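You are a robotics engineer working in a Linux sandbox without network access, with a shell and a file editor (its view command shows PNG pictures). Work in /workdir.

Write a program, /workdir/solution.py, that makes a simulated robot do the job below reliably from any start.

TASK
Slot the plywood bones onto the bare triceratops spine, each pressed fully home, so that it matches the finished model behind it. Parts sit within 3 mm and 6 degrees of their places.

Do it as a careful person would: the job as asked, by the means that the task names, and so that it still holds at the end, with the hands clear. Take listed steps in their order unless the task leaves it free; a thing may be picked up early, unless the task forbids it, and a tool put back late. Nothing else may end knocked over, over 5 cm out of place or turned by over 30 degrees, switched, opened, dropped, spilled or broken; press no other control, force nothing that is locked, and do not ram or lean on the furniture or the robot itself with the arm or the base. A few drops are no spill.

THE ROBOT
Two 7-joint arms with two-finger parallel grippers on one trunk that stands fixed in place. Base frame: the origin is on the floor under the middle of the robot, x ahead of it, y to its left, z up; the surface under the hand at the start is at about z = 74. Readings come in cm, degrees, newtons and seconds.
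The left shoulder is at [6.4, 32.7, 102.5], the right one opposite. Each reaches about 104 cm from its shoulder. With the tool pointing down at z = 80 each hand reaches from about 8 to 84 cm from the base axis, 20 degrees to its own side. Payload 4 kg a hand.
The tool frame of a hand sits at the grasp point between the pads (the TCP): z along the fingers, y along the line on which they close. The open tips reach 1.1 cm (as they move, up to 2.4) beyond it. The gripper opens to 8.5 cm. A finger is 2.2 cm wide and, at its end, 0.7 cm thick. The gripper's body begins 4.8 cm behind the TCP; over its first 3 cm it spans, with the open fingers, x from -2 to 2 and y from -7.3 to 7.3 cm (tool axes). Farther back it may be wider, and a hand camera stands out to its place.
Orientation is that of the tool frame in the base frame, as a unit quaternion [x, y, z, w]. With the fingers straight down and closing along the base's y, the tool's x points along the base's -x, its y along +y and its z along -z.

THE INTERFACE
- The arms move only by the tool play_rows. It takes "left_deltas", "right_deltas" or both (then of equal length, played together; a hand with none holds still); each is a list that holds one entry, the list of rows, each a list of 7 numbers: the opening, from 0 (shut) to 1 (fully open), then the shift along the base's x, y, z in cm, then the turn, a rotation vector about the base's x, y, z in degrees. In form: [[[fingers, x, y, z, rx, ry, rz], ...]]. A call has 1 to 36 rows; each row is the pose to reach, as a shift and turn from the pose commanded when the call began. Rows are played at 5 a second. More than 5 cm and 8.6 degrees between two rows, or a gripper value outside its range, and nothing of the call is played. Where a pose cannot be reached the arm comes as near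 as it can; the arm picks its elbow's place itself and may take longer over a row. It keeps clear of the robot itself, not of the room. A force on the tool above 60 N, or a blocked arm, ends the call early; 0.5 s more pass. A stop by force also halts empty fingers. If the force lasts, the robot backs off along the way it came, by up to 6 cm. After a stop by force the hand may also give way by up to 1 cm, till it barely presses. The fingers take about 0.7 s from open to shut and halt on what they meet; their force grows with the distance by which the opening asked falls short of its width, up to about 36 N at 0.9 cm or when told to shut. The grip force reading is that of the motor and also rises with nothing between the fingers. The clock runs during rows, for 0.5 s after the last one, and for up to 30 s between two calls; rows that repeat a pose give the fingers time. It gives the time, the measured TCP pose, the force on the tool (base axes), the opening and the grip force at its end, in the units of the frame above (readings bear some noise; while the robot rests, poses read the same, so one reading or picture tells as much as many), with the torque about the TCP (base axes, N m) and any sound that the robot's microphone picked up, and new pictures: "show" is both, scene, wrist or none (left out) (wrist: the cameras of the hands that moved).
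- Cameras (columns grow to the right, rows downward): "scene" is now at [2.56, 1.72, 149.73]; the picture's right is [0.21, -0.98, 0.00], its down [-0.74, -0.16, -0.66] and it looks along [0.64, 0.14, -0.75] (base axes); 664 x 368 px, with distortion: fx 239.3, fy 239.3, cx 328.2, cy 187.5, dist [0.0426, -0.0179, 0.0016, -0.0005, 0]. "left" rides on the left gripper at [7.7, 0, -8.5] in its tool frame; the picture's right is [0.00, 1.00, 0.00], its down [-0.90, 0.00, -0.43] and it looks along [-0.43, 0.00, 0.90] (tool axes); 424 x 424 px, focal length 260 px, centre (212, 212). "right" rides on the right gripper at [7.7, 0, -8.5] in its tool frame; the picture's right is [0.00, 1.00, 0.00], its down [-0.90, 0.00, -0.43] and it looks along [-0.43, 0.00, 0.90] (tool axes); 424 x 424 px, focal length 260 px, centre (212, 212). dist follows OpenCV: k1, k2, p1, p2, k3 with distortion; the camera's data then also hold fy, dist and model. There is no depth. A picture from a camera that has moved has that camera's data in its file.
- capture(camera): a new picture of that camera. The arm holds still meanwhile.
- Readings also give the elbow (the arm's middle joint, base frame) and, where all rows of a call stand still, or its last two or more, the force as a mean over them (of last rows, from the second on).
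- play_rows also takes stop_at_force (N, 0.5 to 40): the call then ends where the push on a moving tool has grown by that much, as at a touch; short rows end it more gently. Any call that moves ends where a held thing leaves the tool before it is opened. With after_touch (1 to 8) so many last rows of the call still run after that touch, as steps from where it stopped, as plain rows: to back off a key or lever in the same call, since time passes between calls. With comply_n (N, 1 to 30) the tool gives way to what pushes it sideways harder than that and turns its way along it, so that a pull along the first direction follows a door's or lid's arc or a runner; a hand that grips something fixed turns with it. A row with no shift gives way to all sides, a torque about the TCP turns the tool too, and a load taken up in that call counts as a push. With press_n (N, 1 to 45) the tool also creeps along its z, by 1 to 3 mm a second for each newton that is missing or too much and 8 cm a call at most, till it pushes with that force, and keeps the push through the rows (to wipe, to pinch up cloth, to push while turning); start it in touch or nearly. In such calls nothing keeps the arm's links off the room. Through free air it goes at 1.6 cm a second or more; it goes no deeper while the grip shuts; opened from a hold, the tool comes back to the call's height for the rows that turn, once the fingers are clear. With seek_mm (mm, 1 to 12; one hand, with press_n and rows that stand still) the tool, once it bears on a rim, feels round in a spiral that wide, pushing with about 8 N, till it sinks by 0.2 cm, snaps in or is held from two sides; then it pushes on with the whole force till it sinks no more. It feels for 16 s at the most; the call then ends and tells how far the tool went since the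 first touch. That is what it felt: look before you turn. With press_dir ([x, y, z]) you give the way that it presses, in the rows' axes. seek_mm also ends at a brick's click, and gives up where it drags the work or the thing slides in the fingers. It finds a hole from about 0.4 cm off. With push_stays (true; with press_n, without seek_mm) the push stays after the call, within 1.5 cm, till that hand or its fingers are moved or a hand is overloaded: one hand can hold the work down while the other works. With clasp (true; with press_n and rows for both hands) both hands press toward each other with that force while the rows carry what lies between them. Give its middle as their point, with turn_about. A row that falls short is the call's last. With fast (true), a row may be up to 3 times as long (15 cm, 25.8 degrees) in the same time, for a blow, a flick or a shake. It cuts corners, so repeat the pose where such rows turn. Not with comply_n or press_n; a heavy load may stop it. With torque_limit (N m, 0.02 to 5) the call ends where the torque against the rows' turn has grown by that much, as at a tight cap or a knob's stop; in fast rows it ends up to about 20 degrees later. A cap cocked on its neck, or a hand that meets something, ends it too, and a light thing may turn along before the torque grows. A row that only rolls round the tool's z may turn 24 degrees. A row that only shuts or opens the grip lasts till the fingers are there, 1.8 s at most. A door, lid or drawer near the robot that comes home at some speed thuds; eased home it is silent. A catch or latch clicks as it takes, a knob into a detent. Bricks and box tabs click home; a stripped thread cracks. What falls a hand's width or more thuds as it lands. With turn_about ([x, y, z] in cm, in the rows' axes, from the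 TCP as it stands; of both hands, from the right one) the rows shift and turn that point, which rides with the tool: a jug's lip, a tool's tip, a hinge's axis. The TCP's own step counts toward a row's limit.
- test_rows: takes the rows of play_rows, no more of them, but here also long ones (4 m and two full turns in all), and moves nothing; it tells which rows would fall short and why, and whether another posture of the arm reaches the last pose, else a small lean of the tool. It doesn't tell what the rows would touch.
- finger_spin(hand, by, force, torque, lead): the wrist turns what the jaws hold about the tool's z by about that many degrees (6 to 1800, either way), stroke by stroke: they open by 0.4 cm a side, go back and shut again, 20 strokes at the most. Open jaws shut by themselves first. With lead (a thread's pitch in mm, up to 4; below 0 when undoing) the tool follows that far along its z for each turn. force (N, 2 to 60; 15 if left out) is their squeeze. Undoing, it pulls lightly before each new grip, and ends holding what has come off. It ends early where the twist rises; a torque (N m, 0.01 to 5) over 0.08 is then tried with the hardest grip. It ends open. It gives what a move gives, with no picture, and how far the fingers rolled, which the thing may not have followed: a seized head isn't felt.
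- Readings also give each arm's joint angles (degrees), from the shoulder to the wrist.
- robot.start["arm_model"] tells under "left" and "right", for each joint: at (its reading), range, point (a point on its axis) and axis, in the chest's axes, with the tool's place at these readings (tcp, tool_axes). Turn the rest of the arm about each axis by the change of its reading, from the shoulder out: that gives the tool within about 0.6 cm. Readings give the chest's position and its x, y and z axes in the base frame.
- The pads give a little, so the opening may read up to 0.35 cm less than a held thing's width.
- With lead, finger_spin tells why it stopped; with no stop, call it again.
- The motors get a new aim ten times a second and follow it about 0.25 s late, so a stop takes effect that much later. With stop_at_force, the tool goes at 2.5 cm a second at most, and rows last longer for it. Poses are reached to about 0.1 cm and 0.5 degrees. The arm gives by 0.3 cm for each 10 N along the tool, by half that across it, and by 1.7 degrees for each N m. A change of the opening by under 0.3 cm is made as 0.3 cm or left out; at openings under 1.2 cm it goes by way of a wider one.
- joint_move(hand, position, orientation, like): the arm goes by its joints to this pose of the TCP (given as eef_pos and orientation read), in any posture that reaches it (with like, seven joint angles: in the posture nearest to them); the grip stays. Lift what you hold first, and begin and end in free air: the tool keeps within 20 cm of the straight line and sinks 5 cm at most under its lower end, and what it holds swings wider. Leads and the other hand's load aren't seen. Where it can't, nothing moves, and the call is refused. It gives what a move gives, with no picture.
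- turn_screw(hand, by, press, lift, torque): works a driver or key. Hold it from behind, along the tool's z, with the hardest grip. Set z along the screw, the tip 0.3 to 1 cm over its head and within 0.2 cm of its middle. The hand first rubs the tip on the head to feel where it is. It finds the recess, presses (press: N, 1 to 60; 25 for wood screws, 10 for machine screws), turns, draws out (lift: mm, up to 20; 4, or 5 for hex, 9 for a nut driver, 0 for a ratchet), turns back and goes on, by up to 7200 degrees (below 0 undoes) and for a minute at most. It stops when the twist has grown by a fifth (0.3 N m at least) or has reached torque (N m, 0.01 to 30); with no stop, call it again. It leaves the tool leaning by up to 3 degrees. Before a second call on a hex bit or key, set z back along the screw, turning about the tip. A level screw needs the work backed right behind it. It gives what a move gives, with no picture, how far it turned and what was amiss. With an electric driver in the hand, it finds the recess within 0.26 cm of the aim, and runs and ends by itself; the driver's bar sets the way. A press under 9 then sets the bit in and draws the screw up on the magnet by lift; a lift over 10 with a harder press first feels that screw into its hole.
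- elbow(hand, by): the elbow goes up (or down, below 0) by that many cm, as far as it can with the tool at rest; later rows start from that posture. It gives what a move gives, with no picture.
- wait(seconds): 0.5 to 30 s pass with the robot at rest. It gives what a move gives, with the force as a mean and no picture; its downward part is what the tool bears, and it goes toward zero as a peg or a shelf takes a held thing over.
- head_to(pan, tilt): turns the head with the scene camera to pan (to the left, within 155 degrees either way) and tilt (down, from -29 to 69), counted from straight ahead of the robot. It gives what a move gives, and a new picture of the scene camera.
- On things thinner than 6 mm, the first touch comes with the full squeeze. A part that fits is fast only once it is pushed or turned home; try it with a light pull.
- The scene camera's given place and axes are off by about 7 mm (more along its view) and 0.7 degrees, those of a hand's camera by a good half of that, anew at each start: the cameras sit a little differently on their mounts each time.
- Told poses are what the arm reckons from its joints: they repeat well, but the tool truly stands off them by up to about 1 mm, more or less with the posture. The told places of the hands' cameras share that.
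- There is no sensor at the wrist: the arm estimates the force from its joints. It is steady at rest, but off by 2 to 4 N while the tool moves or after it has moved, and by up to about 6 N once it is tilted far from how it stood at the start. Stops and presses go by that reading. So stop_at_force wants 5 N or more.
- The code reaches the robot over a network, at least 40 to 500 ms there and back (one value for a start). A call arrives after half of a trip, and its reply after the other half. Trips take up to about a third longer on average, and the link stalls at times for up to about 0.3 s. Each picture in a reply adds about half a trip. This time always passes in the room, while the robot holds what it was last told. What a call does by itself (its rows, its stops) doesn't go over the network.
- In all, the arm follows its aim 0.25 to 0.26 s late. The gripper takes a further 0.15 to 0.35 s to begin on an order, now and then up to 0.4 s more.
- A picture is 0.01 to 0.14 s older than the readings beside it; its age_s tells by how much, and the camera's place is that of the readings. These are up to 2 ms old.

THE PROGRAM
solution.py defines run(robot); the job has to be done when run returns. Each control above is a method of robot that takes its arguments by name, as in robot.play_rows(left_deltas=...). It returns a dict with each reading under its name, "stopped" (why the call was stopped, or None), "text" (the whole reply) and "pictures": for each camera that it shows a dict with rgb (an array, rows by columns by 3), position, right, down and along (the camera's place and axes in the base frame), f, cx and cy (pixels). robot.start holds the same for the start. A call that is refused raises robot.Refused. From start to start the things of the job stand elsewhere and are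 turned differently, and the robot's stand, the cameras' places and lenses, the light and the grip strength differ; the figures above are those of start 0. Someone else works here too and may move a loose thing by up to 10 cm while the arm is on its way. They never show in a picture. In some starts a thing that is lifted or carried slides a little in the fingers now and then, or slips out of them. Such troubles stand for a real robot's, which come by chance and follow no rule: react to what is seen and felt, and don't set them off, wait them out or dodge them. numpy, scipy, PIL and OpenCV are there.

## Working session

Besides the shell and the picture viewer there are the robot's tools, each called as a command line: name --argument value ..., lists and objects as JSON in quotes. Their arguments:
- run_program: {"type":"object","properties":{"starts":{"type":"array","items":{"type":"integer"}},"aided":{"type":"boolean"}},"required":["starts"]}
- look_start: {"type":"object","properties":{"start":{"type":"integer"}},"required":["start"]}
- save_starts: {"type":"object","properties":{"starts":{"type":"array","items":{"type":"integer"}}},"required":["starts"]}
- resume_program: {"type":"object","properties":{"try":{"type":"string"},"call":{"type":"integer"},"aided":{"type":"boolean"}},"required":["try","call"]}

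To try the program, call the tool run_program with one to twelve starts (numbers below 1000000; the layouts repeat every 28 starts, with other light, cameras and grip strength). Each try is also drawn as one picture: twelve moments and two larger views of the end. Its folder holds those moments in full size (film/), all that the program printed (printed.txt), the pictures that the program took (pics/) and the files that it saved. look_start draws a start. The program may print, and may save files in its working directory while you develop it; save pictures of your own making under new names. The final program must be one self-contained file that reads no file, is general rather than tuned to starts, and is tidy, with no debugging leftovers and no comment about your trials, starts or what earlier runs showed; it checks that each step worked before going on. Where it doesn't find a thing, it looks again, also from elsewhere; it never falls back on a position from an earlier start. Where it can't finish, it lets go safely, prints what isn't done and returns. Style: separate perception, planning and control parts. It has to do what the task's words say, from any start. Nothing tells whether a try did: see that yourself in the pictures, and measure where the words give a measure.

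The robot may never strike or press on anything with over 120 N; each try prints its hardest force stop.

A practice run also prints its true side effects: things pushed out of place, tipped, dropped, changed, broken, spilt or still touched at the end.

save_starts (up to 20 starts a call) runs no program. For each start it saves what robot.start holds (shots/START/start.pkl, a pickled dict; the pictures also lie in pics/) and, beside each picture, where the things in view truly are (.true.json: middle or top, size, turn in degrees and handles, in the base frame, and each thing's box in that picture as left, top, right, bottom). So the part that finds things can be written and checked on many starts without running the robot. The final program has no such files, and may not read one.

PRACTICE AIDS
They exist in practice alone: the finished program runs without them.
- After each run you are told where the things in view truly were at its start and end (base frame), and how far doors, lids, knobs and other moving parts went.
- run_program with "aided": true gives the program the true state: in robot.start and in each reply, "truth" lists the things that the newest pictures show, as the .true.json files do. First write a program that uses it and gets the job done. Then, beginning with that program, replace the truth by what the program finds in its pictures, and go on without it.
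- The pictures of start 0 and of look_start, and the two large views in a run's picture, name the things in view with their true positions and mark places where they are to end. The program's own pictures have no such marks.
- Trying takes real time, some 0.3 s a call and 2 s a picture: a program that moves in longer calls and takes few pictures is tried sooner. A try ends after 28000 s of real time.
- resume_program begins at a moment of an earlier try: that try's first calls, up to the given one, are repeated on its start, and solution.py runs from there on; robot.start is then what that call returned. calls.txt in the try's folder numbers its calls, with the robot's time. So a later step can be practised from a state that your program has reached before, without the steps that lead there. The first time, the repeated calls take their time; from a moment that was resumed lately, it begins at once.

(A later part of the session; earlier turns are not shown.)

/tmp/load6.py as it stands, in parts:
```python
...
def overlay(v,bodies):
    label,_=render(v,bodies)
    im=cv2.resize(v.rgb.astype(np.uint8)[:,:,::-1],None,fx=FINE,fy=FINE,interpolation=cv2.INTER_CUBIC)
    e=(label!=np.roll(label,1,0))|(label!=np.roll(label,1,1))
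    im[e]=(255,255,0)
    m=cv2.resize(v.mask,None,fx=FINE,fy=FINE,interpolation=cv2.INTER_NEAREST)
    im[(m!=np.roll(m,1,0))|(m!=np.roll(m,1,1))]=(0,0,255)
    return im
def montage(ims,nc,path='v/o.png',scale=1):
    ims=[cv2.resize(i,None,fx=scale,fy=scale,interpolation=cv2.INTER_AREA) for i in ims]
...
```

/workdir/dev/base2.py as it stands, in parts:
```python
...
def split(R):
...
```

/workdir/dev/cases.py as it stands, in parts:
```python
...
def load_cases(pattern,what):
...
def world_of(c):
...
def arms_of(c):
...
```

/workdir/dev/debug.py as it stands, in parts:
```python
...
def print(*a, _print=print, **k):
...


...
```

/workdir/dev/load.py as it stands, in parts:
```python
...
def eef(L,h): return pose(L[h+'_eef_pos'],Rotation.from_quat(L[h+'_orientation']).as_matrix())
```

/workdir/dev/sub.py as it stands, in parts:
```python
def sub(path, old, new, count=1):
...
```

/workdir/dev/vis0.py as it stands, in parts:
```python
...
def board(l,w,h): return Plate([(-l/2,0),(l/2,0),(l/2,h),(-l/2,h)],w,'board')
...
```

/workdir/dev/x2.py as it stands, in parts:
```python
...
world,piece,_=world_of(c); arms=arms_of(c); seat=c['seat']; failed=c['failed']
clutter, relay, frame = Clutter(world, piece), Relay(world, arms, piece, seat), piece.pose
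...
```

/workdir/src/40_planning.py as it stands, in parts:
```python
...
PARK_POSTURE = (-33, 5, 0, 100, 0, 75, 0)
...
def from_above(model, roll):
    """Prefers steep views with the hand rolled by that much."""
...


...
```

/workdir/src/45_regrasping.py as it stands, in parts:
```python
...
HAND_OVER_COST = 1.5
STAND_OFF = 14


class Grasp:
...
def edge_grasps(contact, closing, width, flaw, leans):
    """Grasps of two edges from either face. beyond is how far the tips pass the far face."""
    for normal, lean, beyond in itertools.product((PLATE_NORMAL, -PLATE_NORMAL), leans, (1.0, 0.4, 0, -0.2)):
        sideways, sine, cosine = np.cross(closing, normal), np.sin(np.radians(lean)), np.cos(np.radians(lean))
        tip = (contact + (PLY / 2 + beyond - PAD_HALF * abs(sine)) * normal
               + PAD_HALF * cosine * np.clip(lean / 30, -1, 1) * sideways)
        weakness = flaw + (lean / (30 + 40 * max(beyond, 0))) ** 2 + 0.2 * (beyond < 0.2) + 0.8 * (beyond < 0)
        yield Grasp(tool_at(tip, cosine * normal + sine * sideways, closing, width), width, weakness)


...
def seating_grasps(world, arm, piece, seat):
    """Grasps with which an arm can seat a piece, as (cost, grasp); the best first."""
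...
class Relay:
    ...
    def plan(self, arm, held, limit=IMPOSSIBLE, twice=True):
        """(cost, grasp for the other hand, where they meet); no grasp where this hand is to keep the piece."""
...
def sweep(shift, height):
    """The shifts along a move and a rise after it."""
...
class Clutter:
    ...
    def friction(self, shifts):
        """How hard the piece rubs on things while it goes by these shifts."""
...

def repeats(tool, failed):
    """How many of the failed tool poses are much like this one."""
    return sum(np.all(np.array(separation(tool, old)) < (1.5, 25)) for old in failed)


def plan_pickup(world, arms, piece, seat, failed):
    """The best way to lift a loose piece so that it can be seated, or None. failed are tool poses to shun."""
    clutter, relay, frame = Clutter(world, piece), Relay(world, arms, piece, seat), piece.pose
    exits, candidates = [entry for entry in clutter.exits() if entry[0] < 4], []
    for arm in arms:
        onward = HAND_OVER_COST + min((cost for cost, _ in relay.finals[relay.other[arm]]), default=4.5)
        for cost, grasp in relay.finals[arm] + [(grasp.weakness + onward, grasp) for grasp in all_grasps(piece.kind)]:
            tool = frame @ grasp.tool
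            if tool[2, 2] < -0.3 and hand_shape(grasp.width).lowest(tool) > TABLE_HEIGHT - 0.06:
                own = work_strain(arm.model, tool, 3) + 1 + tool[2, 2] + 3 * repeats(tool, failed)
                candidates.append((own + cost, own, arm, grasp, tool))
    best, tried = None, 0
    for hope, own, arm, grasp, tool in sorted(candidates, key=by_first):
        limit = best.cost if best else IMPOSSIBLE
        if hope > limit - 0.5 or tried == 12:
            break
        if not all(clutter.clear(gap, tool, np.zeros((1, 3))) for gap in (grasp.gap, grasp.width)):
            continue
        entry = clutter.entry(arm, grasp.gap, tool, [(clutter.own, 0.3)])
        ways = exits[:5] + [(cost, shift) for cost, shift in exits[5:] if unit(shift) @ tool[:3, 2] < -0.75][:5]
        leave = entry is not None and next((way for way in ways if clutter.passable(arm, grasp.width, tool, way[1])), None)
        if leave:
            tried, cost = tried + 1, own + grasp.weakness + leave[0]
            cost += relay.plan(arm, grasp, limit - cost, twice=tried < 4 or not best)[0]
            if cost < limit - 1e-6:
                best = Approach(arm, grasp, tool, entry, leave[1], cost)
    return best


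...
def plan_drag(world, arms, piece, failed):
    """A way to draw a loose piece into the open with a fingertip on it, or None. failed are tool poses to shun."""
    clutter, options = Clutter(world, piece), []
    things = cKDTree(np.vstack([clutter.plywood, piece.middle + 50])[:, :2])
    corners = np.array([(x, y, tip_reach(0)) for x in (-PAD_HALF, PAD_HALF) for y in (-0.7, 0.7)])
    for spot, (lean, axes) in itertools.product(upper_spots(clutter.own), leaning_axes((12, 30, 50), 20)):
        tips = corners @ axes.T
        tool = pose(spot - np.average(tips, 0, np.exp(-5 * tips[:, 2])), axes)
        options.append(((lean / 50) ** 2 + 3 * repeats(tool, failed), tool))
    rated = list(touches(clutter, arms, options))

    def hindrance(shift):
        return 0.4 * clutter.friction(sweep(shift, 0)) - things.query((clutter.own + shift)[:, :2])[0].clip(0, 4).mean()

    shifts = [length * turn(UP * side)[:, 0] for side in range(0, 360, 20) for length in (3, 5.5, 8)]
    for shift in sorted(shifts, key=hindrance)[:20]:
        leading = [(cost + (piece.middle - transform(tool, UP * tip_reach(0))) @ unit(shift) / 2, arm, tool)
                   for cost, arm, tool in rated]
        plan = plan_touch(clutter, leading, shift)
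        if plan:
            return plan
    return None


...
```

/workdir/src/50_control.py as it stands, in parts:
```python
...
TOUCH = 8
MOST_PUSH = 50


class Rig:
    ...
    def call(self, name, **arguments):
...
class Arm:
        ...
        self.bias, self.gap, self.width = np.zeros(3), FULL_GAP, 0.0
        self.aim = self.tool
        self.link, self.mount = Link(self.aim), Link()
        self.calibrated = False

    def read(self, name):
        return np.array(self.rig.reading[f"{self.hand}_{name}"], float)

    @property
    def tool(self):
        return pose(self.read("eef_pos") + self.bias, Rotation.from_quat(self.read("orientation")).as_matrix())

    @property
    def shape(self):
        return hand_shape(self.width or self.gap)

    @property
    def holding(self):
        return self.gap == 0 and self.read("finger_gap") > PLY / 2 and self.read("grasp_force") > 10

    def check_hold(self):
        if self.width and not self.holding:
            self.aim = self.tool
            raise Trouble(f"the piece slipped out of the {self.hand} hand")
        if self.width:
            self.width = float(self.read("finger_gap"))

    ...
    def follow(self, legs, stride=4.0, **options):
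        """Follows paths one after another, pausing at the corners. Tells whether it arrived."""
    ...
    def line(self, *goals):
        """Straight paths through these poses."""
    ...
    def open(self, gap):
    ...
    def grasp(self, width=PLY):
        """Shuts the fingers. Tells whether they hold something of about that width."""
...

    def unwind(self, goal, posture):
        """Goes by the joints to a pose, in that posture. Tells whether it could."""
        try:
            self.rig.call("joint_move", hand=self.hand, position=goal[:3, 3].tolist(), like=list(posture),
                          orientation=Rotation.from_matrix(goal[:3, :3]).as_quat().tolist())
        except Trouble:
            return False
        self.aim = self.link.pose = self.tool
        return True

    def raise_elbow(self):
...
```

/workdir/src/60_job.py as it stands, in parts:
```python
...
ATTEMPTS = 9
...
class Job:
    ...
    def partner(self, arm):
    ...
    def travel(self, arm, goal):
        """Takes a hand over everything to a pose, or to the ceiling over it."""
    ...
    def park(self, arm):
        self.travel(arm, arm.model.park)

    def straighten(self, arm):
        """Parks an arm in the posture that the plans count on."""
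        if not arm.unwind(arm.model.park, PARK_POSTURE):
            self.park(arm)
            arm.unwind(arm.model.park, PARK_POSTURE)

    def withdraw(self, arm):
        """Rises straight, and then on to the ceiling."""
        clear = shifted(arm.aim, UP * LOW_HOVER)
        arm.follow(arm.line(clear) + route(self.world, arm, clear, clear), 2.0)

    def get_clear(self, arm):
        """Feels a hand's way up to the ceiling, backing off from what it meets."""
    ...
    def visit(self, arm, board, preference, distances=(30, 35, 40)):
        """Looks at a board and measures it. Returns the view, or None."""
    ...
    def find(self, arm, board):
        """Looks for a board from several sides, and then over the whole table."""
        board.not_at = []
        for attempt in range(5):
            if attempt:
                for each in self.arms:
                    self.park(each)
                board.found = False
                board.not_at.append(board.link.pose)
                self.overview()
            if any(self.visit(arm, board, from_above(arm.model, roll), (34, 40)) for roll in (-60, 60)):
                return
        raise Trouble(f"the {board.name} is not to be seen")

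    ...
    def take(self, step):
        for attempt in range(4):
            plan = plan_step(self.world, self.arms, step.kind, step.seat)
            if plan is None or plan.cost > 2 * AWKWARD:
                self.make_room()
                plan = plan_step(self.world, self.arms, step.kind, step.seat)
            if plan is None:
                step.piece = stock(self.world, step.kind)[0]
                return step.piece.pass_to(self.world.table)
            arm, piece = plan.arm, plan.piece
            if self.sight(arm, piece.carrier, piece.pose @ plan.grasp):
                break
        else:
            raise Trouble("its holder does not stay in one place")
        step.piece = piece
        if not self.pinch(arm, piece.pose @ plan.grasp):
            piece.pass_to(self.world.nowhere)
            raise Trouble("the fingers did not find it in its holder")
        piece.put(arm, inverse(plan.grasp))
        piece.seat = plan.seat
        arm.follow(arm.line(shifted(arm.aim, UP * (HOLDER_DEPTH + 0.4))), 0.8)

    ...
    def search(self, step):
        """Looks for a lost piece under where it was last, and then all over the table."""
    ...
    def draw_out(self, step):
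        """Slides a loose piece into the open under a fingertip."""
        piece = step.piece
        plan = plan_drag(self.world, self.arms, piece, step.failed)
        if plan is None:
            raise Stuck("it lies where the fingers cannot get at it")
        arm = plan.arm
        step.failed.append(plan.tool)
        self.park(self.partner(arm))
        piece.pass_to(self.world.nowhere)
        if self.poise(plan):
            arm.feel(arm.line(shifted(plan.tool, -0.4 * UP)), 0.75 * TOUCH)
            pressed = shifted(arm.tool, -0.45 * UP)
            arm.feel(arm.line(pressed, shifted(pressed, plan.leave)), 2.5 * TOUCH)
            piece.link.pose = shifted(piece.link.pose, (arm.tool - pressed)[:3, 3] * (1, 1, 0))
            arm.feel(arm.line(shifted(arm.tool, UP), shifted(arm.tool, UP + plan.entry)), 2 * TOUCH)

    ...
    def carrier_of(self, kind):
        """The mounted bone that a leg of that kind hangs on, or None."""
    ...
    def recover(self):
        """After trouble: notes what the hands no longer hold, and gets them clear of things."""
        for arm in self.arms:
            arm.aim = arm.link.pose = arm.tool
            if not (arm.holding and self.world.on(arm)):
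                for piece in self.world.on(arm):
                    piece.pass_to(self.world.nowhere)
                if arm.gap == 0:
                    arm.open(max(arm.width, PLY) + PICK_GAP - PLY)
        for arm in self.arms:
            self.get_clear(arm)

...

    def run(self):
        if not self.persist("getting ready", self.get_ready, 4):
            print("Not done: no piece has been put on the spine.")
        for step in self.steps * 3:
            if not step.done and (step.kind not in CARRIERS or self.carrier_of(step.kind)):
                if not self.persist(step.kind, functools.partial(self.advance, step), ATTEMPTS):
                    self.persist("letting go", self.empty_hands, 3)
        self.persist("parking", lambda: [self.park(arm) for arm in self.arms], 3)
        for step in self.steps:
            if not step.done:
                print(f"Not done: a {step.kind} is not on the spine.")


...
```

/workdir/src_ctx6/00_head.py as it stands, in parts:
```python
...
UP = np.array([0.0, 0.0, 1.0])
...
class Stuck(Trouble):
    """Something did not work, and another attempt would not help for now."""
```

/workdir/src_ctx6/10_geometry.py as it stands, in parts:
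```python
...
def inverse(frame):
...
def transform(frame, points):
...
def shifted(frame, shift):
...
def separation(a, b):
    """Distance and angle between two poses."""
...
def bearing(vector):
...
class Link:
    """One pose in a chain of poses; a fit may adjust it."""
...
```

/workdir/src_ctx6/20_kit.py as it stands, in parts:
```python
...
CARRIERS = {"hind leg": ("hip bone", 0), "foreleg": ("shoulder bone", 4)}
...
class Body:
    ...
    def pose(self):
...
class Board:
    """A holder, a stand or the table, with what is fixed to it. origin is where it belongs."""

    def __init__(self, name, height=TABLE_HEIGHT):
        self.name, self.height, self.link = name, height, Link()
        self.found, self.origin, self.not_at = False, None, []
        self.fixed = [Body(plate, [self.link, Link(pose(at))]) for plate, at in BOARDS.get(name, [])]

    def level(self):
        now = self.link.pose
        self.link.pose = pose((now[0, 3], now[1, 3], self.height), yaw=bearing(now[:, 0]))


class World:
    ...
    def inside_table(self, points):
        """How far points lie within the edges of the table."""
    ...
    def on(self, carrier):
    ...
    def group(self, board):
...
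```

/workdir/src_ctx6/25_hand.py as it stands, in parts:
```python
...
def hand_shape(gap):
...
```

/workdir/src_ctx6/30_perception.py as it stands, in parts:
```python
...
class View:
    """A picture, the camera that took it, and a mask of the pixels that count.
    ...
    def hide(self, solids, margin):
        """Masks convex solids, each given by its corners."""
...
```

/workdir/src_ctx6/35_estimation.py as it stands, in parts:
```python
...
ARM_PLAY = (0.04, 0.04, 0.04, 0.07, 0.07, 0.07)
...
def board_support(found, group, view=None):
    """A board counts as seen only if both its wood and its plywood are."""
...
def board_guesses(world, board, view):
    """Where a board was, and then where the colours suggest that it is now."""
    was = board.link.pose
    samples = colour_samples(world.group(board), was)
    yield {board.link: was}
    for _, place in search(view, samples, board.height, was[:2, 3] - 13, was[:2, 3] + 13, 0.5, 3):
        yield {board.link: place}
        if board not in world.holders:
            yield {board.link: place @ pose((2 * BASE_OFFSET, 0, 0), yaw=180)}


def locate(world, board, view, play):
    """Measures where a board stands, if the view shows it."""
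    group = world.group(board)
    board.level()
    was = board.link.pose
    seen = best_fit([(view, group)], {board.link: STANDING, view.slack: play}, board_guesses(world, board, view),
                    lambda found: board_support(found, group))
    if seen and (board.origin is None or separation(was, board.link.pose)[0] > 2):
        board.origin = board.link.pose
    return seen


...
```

View /workdir/runs/013_start80/film.png

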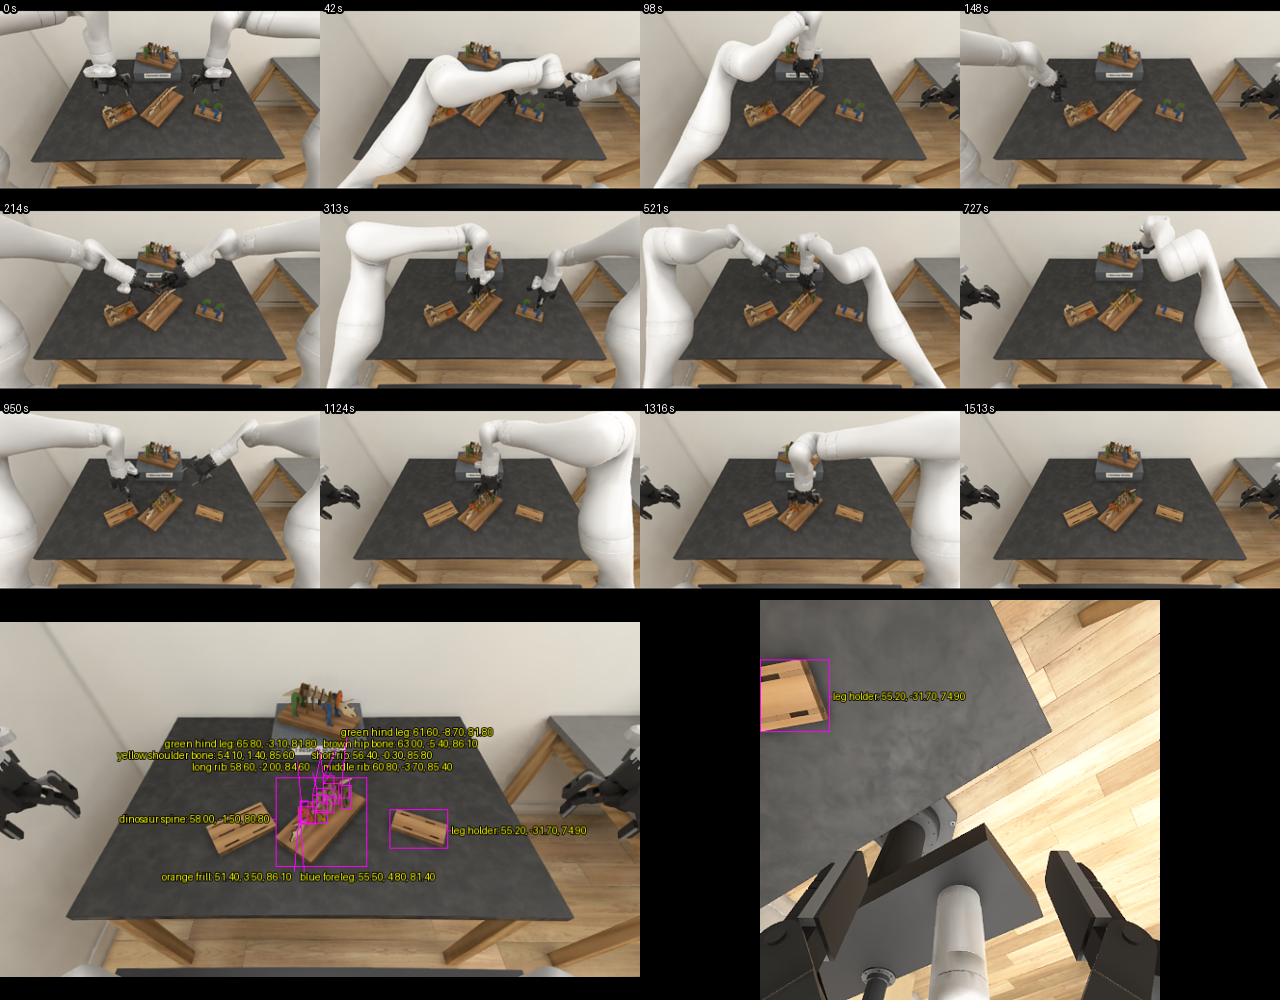

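```bash
cd /workdir && cp -r src src_ctx7 && python3 - <<'E'
exec(open('dev/sub.py').read())
# 1 frill waits, no dragging when there is no seat
sub('src/60_job.py','''        for step in self.steps * 3:
            if not step.done and (step.kind not in CARRIERS or self.carrier_of(step.kind)):
                if not self.persist(step.kind, functools.partial(self.advance, step), ATTEMPTS):
                    self.persist("letting go", self.empty_hands, 3)
''','''        for last_round, step in itertools.product((False, False, True), self.steps):
            if self.is_due(step, last_round) and not self.persist(step.kind, functools.partial(self.advance, step), ATTEMPTS):
                self.persist("letting go", self.empty_hands, 3)
''')
sub('src/60_job.py','''    def run(self):
''','''    def is_due(self, step, last_round):
        """A leg waits for the bone that it hangs on, and the frill for the forelegs, whose way it bars."""
        if step.done or step.kind in CARRIERS and not self.carrier_of(step.kind):
            return False
        return step.kind != "frill" or last_round or all(leg.done for leg in self.steps if leg.kind == "foreleg")

    def run(self):
''')
sub('src/60_job.py','''        if plan is None:
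            self.draw_out(step)
''','''        if plan is None:
            if not any(seating_grasps(self.world, arm, piece, step.seat) for arm in self.arms):
                raise Stuck("no hand can get at its seat")
            self.draw_out(step)
''')
# 2 posture
sub('src/60_job.py','''        self.travel(arm, arm.model.park)

    def straighten(self, arm):
        """Parks an arm in the posture that the plans count on."""
        if not arm.unwind(arm.model.park, PARK_POSTURE):
            self.park(arm)
            arm.unwind(arm.model.park, PARK_POSTURE)
''','''        self.travel(arm, arm.model.park)
        if arm.twisted:
            arm.unwind()

    def straighten(self, arm):
        """Parks an arm in the posture that the plans count on, whatever its posture is now."""
        rise = arm.model.park[2, 3] - arm.aim[2, 3]
        if rise > 1:
            arm.follow(arm.line(shifted(arm.aim, UP * rise)))
        if not arm.unwind():
            self.travel(arm, arm.model.park)
            arm.unwind()
''')
sub('src/60_job.py','''        for arm in self.arms:
            self.get_clear(arm)

    def persist''','''        for arm in self.arms:
            self.get_clear(arm)
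        for arm in self.arms:
            if arm.twisted:
                self.straighten(arm)

    def persist''')
sub('src/50_control.py','''    def unwind(self, goal, posture):
        """Goes by the joints to a pose, in that posture. Tells whether it could."""
        try:
            self.rig.call("joint_move", hand=self.hand, position=goal[:3, 3].tolist(), like=list(posture),
                          orientation=Rotation.from_matrix(goal[:3, :3]).as_quat().tolist())
        except Trouble:
            return False
        self.aim = self.link.pose = self.tool
        return True
''','''    def unwind(self):
        """Goes by the joints to the parking pose and posture. Tells whether it could."""
        park = self.model.park
        try:
            self.rig.call("joint_move", hand=self.hand, position=park[:3, 3].tolist(), like=list(PARK_POSTURE),
                          orientation=Rotation.from_matrix(park[:3, :3]).as_quat().tolist())
        except Trouble:
            return False
        self.aim = self.link.pose = self.tool
        self.check_hold()
        return True
''')
sub('src/50_control.py','''    def check_hold(self):''','''    @property
    def twisted(self):
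        """Whether the first and third joints have wound up against each other."""
        return abs(self.read("joint angles")[2]) > MOST_TWIST

    def check_hold(self):''')
sub('src/50_control.py','MOST_PUSH = 50\n','MOST_PUSH = 50\nMOST_TWIST = 45\n')
# 3 upset holder
sub('src/20_kit.py','''    """A holder, a stand or the table, with what is fixed to it. origin is where it belongs."""''',
'''    """A holder, a stand or the table, with what is fixed to it.

    origin is where it belongs. A holder is upset if its pieces are not seen to stand in their slots.
    """''')
sub('src/20_kit.py','self.found, self.origin, self.not_at = False, None, []','self.found, self.upset, self.origin, self.not_at = False, False, None, []')
sub('src/35_estimation.py','''        yield {board.link: place}
        if board not in world.holders:''','''        yield {board.link: place @ pose(yaw=180 * (board.upset and separation(was, place)[1] > 90))}
        if board not in world.holders:''')
sub('src/35_estimation.py','lambda found: board_support(found, group))\n    if seen and','lambda found: board_support(found, board.fixed if board.upset else group))\n    if seen and')
sub('src/60_job.py','''        board.not_at = []
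        for attempt in range(5):''','''        board.not_at, may_be_upset = [], board in self.world.holders and board.origin is not None
        for attempt in range(5):''')
sub('src/60_job.py','''            if any(self.visit(arm, board, from_above(arm.model, roll), (34, 40)) for roll in (-60, 60)):
                return
''','''            for upset, roll in [(False, -60), (False, 60)] + [(True, 60), (True, -60)] * may_be_upset:
                board.upset = upset
                if self.visit(arm, board, from_above(arm.model, roll), (34, 40)):
                    return
''')
# 4 drag toward reach; failed poses in the piece's frame; leaned edge grasps
sub('src/45_regrasping.py','''        return 0.4 * clutter.friction(sweep(shift, 0)) - things.query((clutter.own + shift)[:, :2])[0].clip(0, 4).mean()
''','''        goal = piece.middle + shift
        remoteness = min(abs(np.linalg.norm((goal - arm.model.shoulder)[:2]) - EASY_REACH) for arm in arms)
        room = things.query((clutter.own + shift)[:, :2])[0].clip(0, 4).mean()
        return (0.4 * clutter.friction(sweep(shift, 0)) - room + 0.1 * max(remoteness - 12, 0)
                + max(8 - world.inside_table(goal), 0))
''')
sub('src/45_regrasping.py','STAND_OFF = 14\n','STAND_OFF = 14\nEASY_REACH = 48\n')
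sub('src/45_regrasping.py','(lean / (30 + 40 * max(beyond, 0))) ** 2','(lean / (11 + 60 * max(beyond, 0))) ** 2')
sub('src/45_regrasping.py','''def repeats(tool, failed):
    """How many of the failed tool poses are much like this one."""
    return sum(np.all(np.array(separation(tool, old)) < (1.5, 25)) for old in failed)
''','''def repeats(piece, tool, failed):
    """How much a pose of the tool is like the failed ones, which are given in the piece's frame."""
    return sum(np.exp(-np.sum((np.array(separation(tool, piece.pose @ old)) / (1.5, 20)) ** 2)) for old in failed)
''')
sub('src/45_regrasping.py','1 + tool[2, 2] + 3 * repeats(tool, failed)','1 + tool[2, 2] + 3 * repeats(piece, tool, failed)')
sub('src/45_regrasping.py','** 2 + 3 * repeats(tool, failed), tool))','** 2 + 3 * repeats(piece, tool, failed), tool))')
sub('src/60_job.py','''        step.failed.append(plan.tool)
        self.park(self.partner(arm))
        piece.pass_to''','''        step.failed.append(inverse(piece.pose) @ plan.tool)
        self.park(self.partner(arm))
        piece.pass_to''')
sub('src/60_job.py','''        step.failed.append(plan.tool)
        self.park(self.partner(arm))
        self.travel''','''        step.failed.append(plan.grasp.tool)
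        self.park(self.partner(arm))
        self.travel''')
E
cat dev/x1.py; cat dev/x5.py; cat dev/build.py
```

```text
exec(open('dev/cases.py').read())
cs=load_cases(sys.argv[1],'pickup')
for c in cs[:int(sys.argv[2])]:
    w,p,_=world_of(c); arms=arms_of(c)
    cl=Clutter(w,p); ex=cl.exits()
    print(c['i'],p.kind,p.middle,[(round(a,1),s) for a,s in ex[:4]], 'in spine', deviation(w.spine.link.pose@c['seat'],p.pose))
    r=plan_pickup(w,arms,p,c['seat'],c['failed'])
    print('  ',r and (r.arm.hand,r.cost,r.entry,r.leave))
import glob,re,numpy as np,collections
H=collections.Counter(); worst=[]
for f in sorted(glob.glob('/workdir/runs/01[123]*/trace.txt')):
    J={'l':[],'r':[]};P=[]
    for l in open(f):
        m=re.search(r't(\d+) ([lr]) \S+ \[([^]]*)\] F .* \[([-0-9, ]+)\]',l)
        if m and int(m.group(1))>25:
            p=np.array(m.group(3).split(),float); j=np.array(m.group(4).split(','),int); J[m.group(2)].append(j)
            if abs(p[0]-35.4)<.5 and abs(abs(p[1])-52)<.5: P.append(j); H[j[0]//20*20]+=1
    A=np.array(J['l']+J['r']); P=np.array(P)
    print(f.split('/')[3],'all j1',A[:,0].min(),A[:,0].max(),'j2',A[:,1].min(),'j3',A[:,2].min(),A[:,2].max(),'| park j1',P[:,0].min(),P[:,0].max(),'j2',P[:,1].min(),P[:,1].max())
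print(sorted(H.items()))
import glob,sys
parts=[open(f).read().strip('\n') for f in sorted(glob.glob('/workdir/src/*.py'))]
s='\n\n\n'.join(parts)+'\n'
if 'final' not in sys.argv:
    s+=open('/workdir/dev/debug.py').read()
    for f in sys.argv[1:]: s+='\n'+open(f).read()
open('/workdir/solution.py','w').write(s)
compile(s,'solution.py','exec'); print(len(s.split('\n')),'lines')
```

```bash
cd /workdir && python3 - <<'E'
import glob,re,numpy as np,collections
H=collections.Counter()
for f in sorted(glob.glob('/workdir/runs/01[123]*/trace.txt')):
    for l in open(f):
        m=re.search(r't(\d+) ([lr]) \S+ \[([^]]*)\] F .* \[([-0-9, ]+)\]',l)
        if m and int(m.group(1))>25:
            p=np.array(m.group(3).split(),float); j=np.array(m.group(4).split(','),int)
            if abs(p[0]-35.4)<.5 and abs(abs(p[1])-52)<.5: H[j[2]//10*10]+=1
print(sorted(H.items()))
E
grep -n " l [0-9]*r" runs/013_start90/trace.txt | awk '{print}' | grep -o "#[0-9]* t[0-9]* l [^F]*\|gap.*" | paste - - | awk 'NR>60' | cut -c1-140 | head -70
```

```text
[(np.int64(-100), 3), (np.int64(-90), 15), (np.int64(-70), 3), (np.int64(-50), 3), (np.int64(-40), 13), (np.int64(-30), 11), (np.int64(-20), 36), (np.int64(-10), 54), (np.int64(0), 248), (np.int64(10), 194), (np.int64(20), 91), (np.int64(30), 55), (np.int64(40), 33), (np.int64(50), 34), (np.int64(60), 19), (np.int64(70), 7), (np.int64(80), 1), (np.int64(90), 7)]
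#151 t473 l 2r [63.58 12.51 87.63] 	gap 1.48 [8, 64, -59, 58, 67, 93, 49] 
#152 t476 l 8r [63.54 12.54 94.14] 	gap 1.48 [9, 60, -61, 52, 65, 99, 54] 
#154 t483 l 22r [ 35.34  51.94 104.99] 	gap 1.48 [-87, 16, -67, 98, 15, 76, -17] 
#164 t509 l 3r [ 35.34  51.98 104.97] 	gap 1.48 [-86, 16, -67, 97, 15, 77, -17] 
#180 t583 l 2r [ 35.31  51.99 104.93] 	gap 2.02 [-86, 16, -67, 97, 15, 77, -17] 
#182 t588 l 15r [ 35.28   7.82 111.85] 	gap 2.02 [-86, -57, -32, 126, -77, 109, -64] 
#183 t589 l 0relbow [ 35.28   7.84 111.86] 	gap 2.02 [-86, -57, -32, 126, -77, 109, -64] 
#185 t592 l 9r [ 48.13  10.75 113.13] 	gap 2.02 [-140, -37, -105, 77, -69, 118, -72] 
#187 t600 l 7r [ 46.89   6.27 106.06] 	gap 2.02 [-138, -34, -118, 89, -66, 101, -69] 
#188 t604 l 15r [ 46.14   2.59 102.03] 	gap 2.02 [-133, -37, -119, 94, -70, 96, -67] 
#189 t606 l 2r [ 46.19   2.62 102.03] 	gap 0.61 [-133, -37, -119, 94, -70, 96, -67] 
#193 t621 l 21r [ 51.2   12.84 101.93] 	gap 0.61 [-129, -33, -130, 76, -23, 81, 48] 
#194 t624 l 10r [ 57.12  14.96 102.29] 	gap 0.61 [-133, -41, -139, 62, -6, 85, 92] 
#198 t637 l 20r [56.97 14.77 90.56] 	gap 0.61 [-131, -47, -140, 75, -7, 68, 89] 
#201 t644 l 18r [56.82 14.21 87.87] 	gap 0.61 [-131, -49, -141, 76, -9, 65, 89] 
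#202 t645 l 2r [56.83 14.22 87.84] 	gap 0.61 [-131, -49, -141, 76, -9, 64, 90] 
#203 t646 l 2r [56.78 14.25 87.74] 	gap 0.61 [-131, -48, -141, 76, -9, 64, 90]  heard: snap
#204 t648 l 4r [56.79 14.23 87.76] 	gap 0.61 [-131, -49, -141, 76, -9, 64, 90] 
#205 t650 l 2r [56.79 14.23 87.76] 	gap 1.48 [-131, -49, -141, 76, -9, 64, 90] 
#206 t652 l 7r [56.73 14.23 94.18] 	gap 1.48 [-131, -44, -140, 71, -7, 73, 90] 
#214 t678 l 22r [ 35.33  52.01 104.98] 	gap 1.48 [-156, -21, -98, 98, -22, 80, 28] 
#216 t686 l 17r [51.14 12.8  99.64] 	gap 8.5 [-120, -45, -87, 108, -79, 89, -86] 
#217 t689 l 0relbow [51.14 12.87 99.62] 	gap 8.5 [-137, -21, -130, 108, -59, 57, -98] 
#240 t750 l 21r [ 53.07   6.83 104.71] 	gap 8.5 [-146, -29, -145, 77, -41, 80, 20] 
#241 t754 l 17r [ 54.34   2.54 108.13] 	gap 8.5 [-151, -41, -149, 47, -42, 104, 109] 
#243 t761 l 21r [ 35.96  50.24 105.08] 	gap 8.5 [-153, -22, -97, 97, -22, 82, 31] 
#244 t762 l 3r [ 35.31  51.93 104.92] 	gap 8.5 [-155, -22, -96, 98, -22, 81, 30] 
#258 t854 l 2r [ 35.29  52.02 104.93] 	gap 2.05 [-155, -22, -96, 98, -23, 81, 30] 
#260 t859 l 21r [ 43.07  14.6  108.9 ] 	gap 2.05 [-167, -26, -134, 118, -73, 104, 142] 
#262 t862 l 6r [ 49.53  13.97 108.11] 	gap 2.05 [-175, -43, -149, 85, -70, 118, 130] 
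#263 t875 l 23r [ 35.27  51.92 104.98] 	gap 2.05 [-153, -30, -85, 98, -30, 85, 38] 
#265 t878 l 2r [ 35.27  51.92 104.99] 	gap 2.05 [-153, -30, -85, 98, -30, 85, 38] 
#267 t883 l 21r [ 43.05  14.51 108.94] 	gap 2.05 [-168, -26, -135, 118, -73, 104, 142] 
#269 t886 l 6r [ 49.43  13.95 108.17] 	gap 2.05 [-175, -42, -149, 85, -71, 118, 129] 
#270 t900 l 23r [ 35.28  51.91 105.01] 	gap 2.05 [-154, -30, -85, 98, -30, 86, 39] 
#272 t902 l 2r [ 35.28  51.91 105.  ] 	gap 2.05 [-154, -30, -85, 98, -30, 86, 39] 
#274 t908 l 21r [ 43.03  14.53 108.89] 	gap 2.05 [-167, -25, -134, 118, -73, 104, 143] 
#276 t910 l 6r [ 49.45  13.92 108.13] 	gap 2.05 [-175, -42, -149, 85, -71, 117, 130] 
#277 t924 l 23r [ 35.24  51.97 105.  ] 	gap 2.05 [-153, -30, -85, 98, -30, 85, 38] 
#279 t927 l 2r [ 35.24  51.97 105.  ] 	gap 2.05 [-153, -30, -85, 98, -30, 85, 38] 
#281 t932 l 21r [ 43.09  14.6  108.95] 	gap 2.05 [-168, -26, -136, 117, -73, 104, 142] 
#283 t935 l 6r [ 49.27  14.03 108.27] 	gap 2.05 [-175, -42, -149, 86, -70, 117, 130] 
#284 t948 l 23r [ 35.38  52.02 104.99] 	gap 2.05 [-154, -30, -86, 97, -30, 86, 38] 
#286 t951 l 2r [ 35.39  52.01 104.99] 	gap 2.05 [-154, -30, -86, 97, -30, 86, 38] 
#288 t956 l 21r [ 43.06  14.4  109.08] 	gap 2.05 [-167, -25, -134, 118, -73, 103, 141] 
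#290 t958 l 6r [ 49.52  13.96 108.3 ] 	gap 2.05 [-175, -42, -149, 84, -70, 118, 129] 
#291 t972 l 23r [ 35.27  51.98 104.98] 	gap 2.05 [-154, -29, -86, 98, -29, 85, 38] 
#293 t975 l 2r [ 35.28  51.97 104.98] 	gap 2.05 [-154, -29, -86, 98, -29, 85, 38] 
#295 t981 l 21r [ 43.09  14.64 108.96] 	gap 2.05 [-168, -25, -135, 117, -73, 104, 142] 
#297 t983 l 6r [ 49.33  14.04 108.24] 	gap 2.05 [-175, -42, -149, 85, -70, 118, 129] 
#298 t996 l 23r [ 35.25  52.   104.89] 	gap 2.05 [-154, -30, -86, 98, -30, 85, 38] 
#300 t999 l 2r [ 35.25  51.99 104.89] 	gap 2.05 [-154, -30, -86, 98, -30, 85, 38] 
#302 t1004 l 21r [ 43.03  14.54 108.92] 	gap 2.05 [-168, -26, -135, 118, -73, 104, 143] 
#304 t1007 l 6r [ 49.39  13.99 108.16] 	gap 2.05 [-175, -42, -149, 85, -71, 117, 130] 
#305 t1020 l 23r [ 35.29  51.98 104.99] 	gap 2.05 [-154, -30, -86, 98, -30, 86, 38] 
#307 t1023 l 2r [ 35.3   51.97 104.99] 	gap 2.05 [-154, -30, -86, 98, -30, 86, 38] 
#309 t1028 l 21r [ 43.11  14.61 108.98] 	gap 2.05 [-168, -26, -134, 117, -73, 104, 143] 
#311 t1030 l 6r [ 49.34  14.07 108.19] 	gap 2.05 [-175, -42, -149, 85, -70, 118, 130] 
#312 t1036 l 23r [ 35.32  51.97 104.96] 	gap 2.05 [-153, -30, -85, 98, -30, 85, 38] 
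#317 t1065 l 0rjoint_move [ 35.37  52.07 104.97] 	gap 2.05 [-34, 7, 0, 99, 0, 75, 0] 
#319 t1073 l 10r [65.77 39.33 94.32] 	gap 8.5 [-5, 45, 1, 59, -1, 77, -55] 
#321 t1076 l 2r [65.76 39.34 94.34] 	gap 2.02 [-5, 45, 1, 59, -1, 77, -55] 
#322 t1083 l 21r [65.78 39.41 82.28] 	gap 2.02 [-5, 51, 2, 68, -1, 60, -55] 
#323 t1085 l 2r [65.79 39.41 82.3 ] 	gap 0.61 [-5, 51, 2, 68, -1, 60, -55] 
#324 t1087 l 5r [65.75 39.39 83.83] 	gap 0.61 [-5, 50, 2, 68, -1, 62, -55] 
#325 t1092 l 20r [58.92  9.28 99.18] 	gap 0.61 [17, 41, -16, 59, 11, 82, -16] 
#329 t1103 l 17r [59.08  9.01 92.41] 	gap 0.61 [17, 44, -16, 66, 11, 72, -16] 
#332 t1110 l 16r [59.04  9.09 89.71] 	gap 0.61 [17, 45, -15, 69, 12, 68, -17] 
#333 t1112 l 2r [59.05  9.09 89.69] 	gap 0.61 [17, 45, -15, 68, 12, 68, -16] 
#334 t1113 l 2r [59.04  9.14 89.6 ] 	gap 0.61 [17, 45, -15, 69, 12, 67, -17]  heard: snap
```

```bash
cd /workdir && export OMP_NUM_THREADS=1 OPENBLAS_NUM_THREADS=1 && python3 dev/build.py dev/d2.py && timeout 500 python3 dev/x1.py runs/013_start85 8 2>&1 | cut -c1-250 | tail -20; cat dev/cases.py | head -40
```

```text
2898 lines
exec(open('/workdir/dev/load.py').read())
import os
from multiprocessing import Pool
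def load_cases(pattern,what):
    out=[]
    for f in sorted(glob.glob(f'/workdir/cases/{pattern}/cases.pkl')+glob.glob(f'/workdir/runs/{pattern}/cases.pkl')):
        for i,c in enumerate(pickle.load(open(f,'rb'))):
            c['run']=f.split('/')[3]; c['i']=i
            if c['what']==what: out.append(c)
    return out
class A: pass
def world_of(c):
    w=World(); w.dress_model(('middle rib','long rib','short rib'))
    for b in w.boards: b.origin=b.link.pose=c['boards'][b.name].copy(); b.found=True
    w.table_top=c['table']; names={b.name:b for b in w.boards+[w.table,w.nowhere]}
    for p,(k,n,f,s) in zip(w.pieces,c['pieces']): p.put(names[n],f); p.seat=s
    views=[]
    for v in c.get('views',[]):
        V=View(v['picture'],Link(v['mount'])); V.mask=v['mask'].copy(); views.append(V)
    return w,w.pieces[c['index']],views
def arms_of(c):
    st=pickle.load(open(f"/workdir/runs/{c['run']}/log.pkl",'rb'))[0]; arms=[]
    for h in HANDS: a=A(); a.hand=h; a.shape=hand_shape(8.5); a.model=ArmModel(st,h); arms.append(a)
    return arms
def true_of(c,w,p):
    known=[q.middle for q in w.pieces if q is not p and q.kind==p.kind]
    ts=[t for v in c['views'] for t in v['truth'] or [] if t['name'].endswith(p.kind) and all(np.linalg.norm(k-t['centre'])>1 for k in known)]
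    return ts[-1] if ts else None
```

```bash
cd /workdir && export OMP_NUM_THREADS=1 OPENBLAS_NUM_THREADS=1 && cat > dev/x7.py <<'E'
exec(open('dev/cases.py').read())
for c in load_cases(sys.argv[1],'pickup')[:int(sys.argv[2])]:
    w,p,_=world_of(c); arms=arms_of(c)
    r=plan_pickup(w,arms,p,c['seat'],[])
    print(c['run'],c['i'],p.kind,p.middle,r and (r.arm.hand,round(r.cost,1),round(r.grasp.width,1),round(r.grasp.weakness,1),r.grasp.tool[:3,2],r.tool[:3,2]),flush=True)
E
timeout 560 python3 dev/x7.py '013_start8[2345]' 30 2>&1 | cut -c1-250
```

```text
013_start82 1 foreleg [59.68 -8.94 77.01] ('right', np.float64(2.3), np.float64(1.7), np.float64(0.7), array([ 0., -1., -0.]), array([ 0.05,  0.01, -1.  ]))
013_start82 7 long rib [61.57 20.87 74.49] ('left', np.float64(3.2), np.float64(5.9), np.float64(0.2), array([ 0., -1., -0.]), array([ 0.01,  0.02, -1.  ]))
013_start82 9 long rib [ 45.07 -45.68  78.11] None
013_start82 11 long rib [ 46.51 -40.61  74.24] ('right', np.float64(2.9), np.float64(5.9), np.float64(1.0), array([ 0., -1., -0.]), array([ 0.01, -0.01, -1.  ]))
013_start82 13 short rib [37.22 38.06 75.79] ('left', np.float64(2.2), 0.6, 0, array([-0.98,  0.  ,  0.17]), array([-0.28,  0.13, -0.95]))
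013_start82 15 frill [55.13 17.75 76.97] ('left', np.float64(1.6), 0.6, 0, array([-0.98,  0.  , -0.17]), array([ 0.03, -0.06, -1.  ]))
013_start83 1 hip bone [78.36 37.07 75.5 ] ('left', np.float64(5.0), np.float64(7.2), np.float64(0.8), array([-0.25, -0.87,  0.43]), array([ 0.11, -0.2 , -0.97]))
013_start83 3 shoulder bone [74.63 34.55 76.13] ('left', np.float64(5.1), np.float64(2.0), np.float64(0.6), array([-0.26, -0.97, -0.  ]), array([ 0.16, -0.22, -0.96]))
013_start83 5 middle rib [67.95 58.96 74.36] ('left', np.float64(2.0), np.float64(5.3), np.float64(0.2), array([ 0., -1., -0.]), array([ 0.02,  0.02, -1.  ]))
013_start84 1 foreleg [52.21 -3.76 74.25] ('left', np.float64(2.3), np.float64(1.7), np.float64(0.7), array([0., 1., 0.]), array([ 0.,  0., -1.]))
013_start84 3 frill [58.66 29.57 78.8 ] ('left', np.float64(0.1), 0.6, 0.0, array([ 0.,  0., -1.]), array([-0.01,  0.01, -1.  ]))
013_start85 2 shoulder bone [65.05 18.38 74.39] ('left', np.float64(3.0), np.float64(2.0), np.float64(0.6), array([-0., -1., -0.]), array([ 0.01,  0.01, -1.  ]))
013_start85 4 foreleg [ 55.4  -32.19  74.3 ] ('right', np.float64(3.0), np.float64(3.7), np.float64(0.3), array([0., 1., 0.]), array([ 0.  , -0.01, -1.  ]))
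013_start85 6 middle rib [37.05 43.81 74.43] ('left', np.float64(3.1), np.float64(5.3), np.float64(0.3), array([-0., -1.,  0.]), array([ 0.  ,  0.01, -1.  ]))
013_start85 8 middle rib [35.49 43.82 74.46] ('left', np.float64(3.7), np.float64(5.3), np.float64(0.3), array([-0., -1.,  0.]), array([ 0.01,  0.01, -1.  ]))
013_start85 10 middle rib [35.77 43.35 74.5 ] ('left', np.float64(3.6), np.float64(5.3), np.float64(0.3), array([-0., -1.,  0.]), array([ 0.01,  0.01, -1.  ]))
013_start85 12 middle rib [33.55 45.36 74.46] ('left', np.float64(4.4), np.float64(5.6), np.float64(2.2), array([ 0.09, -0.97, -0.24]), array([-0.14, -0.21, -0.97]))
013_start85 14 middle rib [35.73 43.71 74.48] ('left', np.float64(3.7), np.float64(5.3), np.float64(0.3), array([-0., -1.,  0.]), array([ 0.01,  0.01, -1.  ]))
013_start85 16 middle rib [34.77 43.46 74.47] ('left', np.float64(4.4), np.float64(5.6), np.float64(2.2), array([ 0.09, -0.97, -0.24]), array([-0.11, -0.22, -0.97]))
013_start85 18 middle rib [42.73 47.37 74.44] ('left', np.float64(2.1), np.float64(5.3), np.float64(0.2), array([-0., -1.,  0.]), array([ 0.02,  0.01, -1.  ]))
```

```bash
cd /workdir && grep -n "PRINT\|DROP" runs/013_start76/trace.txt | head -8; n=$(grep -n "> find" runs/013_start76/trace.txt | head -1 | cut -d: -f1); sed -n "$((n-12)),$((n+30))p" runs/013_start76/trace.txt | cut -c1-170; grep -n "leg holder \[" runs/013_start76/trace.txt | head -12 | cut -c1-150; grep -n "mount " runs/013_start76/trace.txt; cat dev/load.py
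```

```text
303:    DROP
308:PRINT hind leg: the piece slipped out of the right hand
498:PRINT foreleg: not found: leg holder
558:PRINT foreleg: not found: leg holder
618:PRINT foreleg: not found: leg holder
678:PRINT foreleg: not found: leg holder
738:PRINT foreleg: not found: leg holder
798:PRINT foreleg: not found: leg holder
        = True cpu 0.8
      =  cpu 0.8
  = None cpu 37.1
> advance  foreleg
  > take  foreleg
    > sight  right leg holder [ 68.5 -37.7  82.7]
      #160 t444 r 13r [ 68.58 -37.68  94.65] F [0.7 0.8 1.9] gap 8.47 [-4, 49, 1, 50, -1, 81, 76] 
      #161 capture {'camera': 'right'}
      > locate  leg holder  
        fit [0.1  0.1  0.19 0.07] slack [0. 0. 0. 0. 0. 0.]
        leg holder [ 72.47 -33.72  74.  ] -108.5 ERR [-1.23 -5.12] 18.5
        = False cpu 1.7
      > find  right leg holder
        > visit  right leg holder  
          #162 t448 r 5r [ 71.92 -29.97 100.08] F [ 1.7  0.7 -0.8] gap 8.47 [0, 44, 0, 51, -7, 75, 62] 
          #163 capture {'camera': 'right'}
          > locate  leg holder  
            fit [0.06 0.1  0.11 0.09] slack [0. 0. 0. 0. 0. 0.]
            leg holder [ 72.47 -33.72  74.  ] -108.5 ERR [-1.23 -5.12] 18.5
            = False cpu 1.7
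        > visit  right leg holder  
          #164 t454 r 18r [ 72.62 -30.21 100.03] F [1.6 0.5 1.2] gap 8.47 [26, 49, 36, 50, -5, 76, -48] 
          #165 capture {'camera': 'right'}
          > locate  leg holder  
            fit [0.12 0.33 0.2  0.1 ] slack [0. 0. 0. 0. 0. 0.]
            leg holder [ 72.47 -33.72  74.  ] -108.5 ERR [-1.23 -5.12] 18.5
            = False cpu 1.6
        #166 t461 l 21r [ 39.04  38.69 103.57] F [ 1.7 -1.2  0.6] gap 8.52 [-19, -2, -7, 111, -3, 61, 44] 
        #167 t464 l 11r [ 35.43  52.06 104.93] F [ 2.4 -0.1 -0.5] gap 8.52 [-28, 6, 6, 99, 0, 74, 1] 
        #168 t467 r 12r [ 35.38 -51.99 104.95] F [ 0.9  1.  -0.4] gap 8.47 [0, 7, 37, 100, -4, 75, 6] 
        > overview 
          #169 head_to {'pan': 0, 'tilt': 50}
          > survey   0.1
            bone holder [58.22 32.91 74.01] -116.1 ERR [-0.08  0.01] -0.1
            leg holder [ 72.47 -33.72  74.  ] -108.5
            spine [65.09  0.29 74.01] -102.4 ERR [-0.21 -0.11] -0.4
            finished model [96.3  -0.75 82.98] -116.2
          #170 head_to {'pan': 15, 'tilt': 42}
          > survey   0.1
            bone holder [58.22 32.91 74.01] -116.1 ERR [-0.08  0.01] -0.1
            leg holder [ 72.47 -33.72  74.  ] -108.5
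            spine [65.09  0.29 74.01] -102.4 ERR [-0.21 -0.11] -0.4
            finished model [96.3  -0.75 82.98] -116.2
10:      leg holder [ 72. -32.  74.] -115.0
56:        leg holder [ 72.04 -34.05  74.  ] -108.5 ERR [-0.56 -0.35] -0.5
63:        leg holder [ 72.35 -33.3   74.  ] -108.5 ERR [-0.25  0.4 ] -0.5
86:      leg holder [ 72.49 -33.79  74.  ] -108.6
225:    > sight  right leg holder [ 73.8 -37.6  85.5]
230:        leg holder [ 72.55 -33.75  74.  ] -108.5 ERR [-0.05 -0.05] -0.5
285:    > sight  right leg holder [ 76.7 -29.1  83.1]
290:        leg holder [ 72.54 -33.7   74.  ] -108.6 ERR [-0.06  0.  ] -0.6
321:        leg holder [ 72.53 -33.72  74.  ] -108.4 ERR [-0.07 -0.02] -0.4
329:          leg holder [ 72.45 -33.68  74.  ] -108.4 ERR [-0.15  0.02] -0.4
337:          leg holder [ 72.47 -33.72  74.  ] -108.5 ERR [-0.13 -0.02] -0.5
443:    > sight  right leg holder [ 68.5 -37.7  82.7]
45:      mount [ 0.01 -0.13 -0.18 -0.04 -0.16  0.21]
84:      mount [ 0.02 -0.38 -0.02  0.29  0.08  0.12]
import glob,sys,pickle,time
for f in sorted(glob.glob('/workdir/src/[0-8]*.py')):
    exec(compile(open(f).read(),f,'exec'))
np.set_printoptions(suppress=True,linewidth=200,precision=2)
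def overlay(v,bodies):
    label,_=render(v,bodies)
    im=cv2.resize(v.rgb.astype(np.uint8)[:,:,::-1],None,fx=FINE,fy=FINE,interpolation=cv2.INTER_CUBIC)
    e=(label!=np.roll(label,1,0))|(label!=np.roll(label,1,1))
    im[e]=(255,255,0)
    m=cv2.resize(v.mask,None,fx=FINE,fy=FINE,interpolation=cv2.INTER_NEAREST)
    im[(m!=np.roll(m,1,0))|(m!=np.roll(m,1,1))]=(0,0,255)
    return im
def montage(ims,nc,path='v/o.png',scale=1):
    ims=[cv2.resize(i,None,fx=scale,fy=scale,interpolation=cv2.INTER_AREA) for i in ims]
    H=max(i.shape[0] for i in ims);W=max(i.shape[1] for i in ims)
    ims=[np.pad(i,((0,H-i.shape[0]),(0,W-i.shape[1]),(0,0))) for i in ims]
    while len(ims)%nc: ims.append(np.zeros_like(ims[0]))
    cv2.imwrite(path,np.vstack([np.hstack(ims[i:i+nc]) for i in range(0,len(ims),nc)]))
def eef(L,h): return pose(L[h+'_eef_pos'],Rotation.from_quat(L[h+'_orientation']).as_matrix())
```

```bash
cd /workdir && export OMP_NUM_THREADS=1 OPENBLAS_NUM_THREADS=1 && cat > dev/x8.py <<'E'
exec(open('dev/cases.py').read())
c=load_cases('013_start76','stray')[0]
st,L=pickle.load(open('runs/013_start76/log.pkl','rb'))
ims=[]
for n in (161,163,165):
    w,p,_=world_of(c); b=w.holders[1]; b.upset=True
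    r=L[n-1][2]; v=View(r['pictures']['right'],Link(c['views'][0]['mount']))
    v.hide(transform(eef(r,'right'),hand_shape(8.5).corners[:hand_shape(8.5).seen_by_own_camera]),4)
    _bf=best_fit
    def spy(s,f,g,rate,*a):
        def rr(x):
            y=rate(x); print(round(y,2),b.link.pose[:3,3],round(bearing(b.link.pose[:,0])),end='; '); return y
        return _bf(s,f,g,rr,*a)
    best_fit=spy; ok=locate(w,b,v,ARM_PLAY); best_fit=_bf
    print(ok,b.link.pose[:3,3],bearing(b.link.pose[:,0]),[(t['centre'],t['yaw']) for t in r['truth'] if t['name']=='leg holder'])
    ims.append(overlay(v,w.group(b)))
montage(ims,3,scale=0.5)
E
python3 dev/x8.py
```

```text
Traceback (most recent call last):
  File "/workdir/dev/x8.py", line 8, in <module>
    v.hide(transform(eef(r,'right'),hand_shape(8.5).corners[:hand_shape(8.5).seen_by_own_camera]),4)
                     ~~~^^^^^^^^^^^
  File "<string>", line 19, in eef
KeyError: 'right_eef_pos'
```

```bash
cd /workdir && export OMP_NUM_THREADS=1 OPENBLAS_NUM_THREADS=1 && sed -i "s/eef(r,'right')/eef(L[n-2][2],'right')/; s/for t in r\['truth'\]/for t in r.get('truth',[])/" dev/x8.py && python3 dev/x8.py
```

```text
0.34 [ 72.22 -33.55  74.  ] -111; 0.32 [ 71.35 -28.67  74.  ] -106; 0.37 [ 75.21 -29.71  74.  ] -121; 0.32 [ 74.84 -26.35  74.  ] -148; False [ 72.47 -33.72  74.  ] -108.49764562711731 [([73.7, -28.6, 74.9], -127.0)]
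0.31 [ 72.25 -33.98  74.  ] -109; 0.28 [ 72.66 -28.65  74.  ] -108; 0.36 [ 74.84 -29.13  74.  ] -113; 0.32 [ 73.24 -28.03  74.  ] -142; False [ 72.47 -33.72  74.  ] -108.49764562711731 [([73.7, -28.6, 74.9], -127.0)]
0.34 [ 71.89 -33.45  74.  ] -112; 0.91 [ 73.58 -28.76  74.  ] -127; True [ 73.58 -28.76  74.  ] -126.91303415302542 [([73.7, -28.6, 74.9], -127.0)]
```

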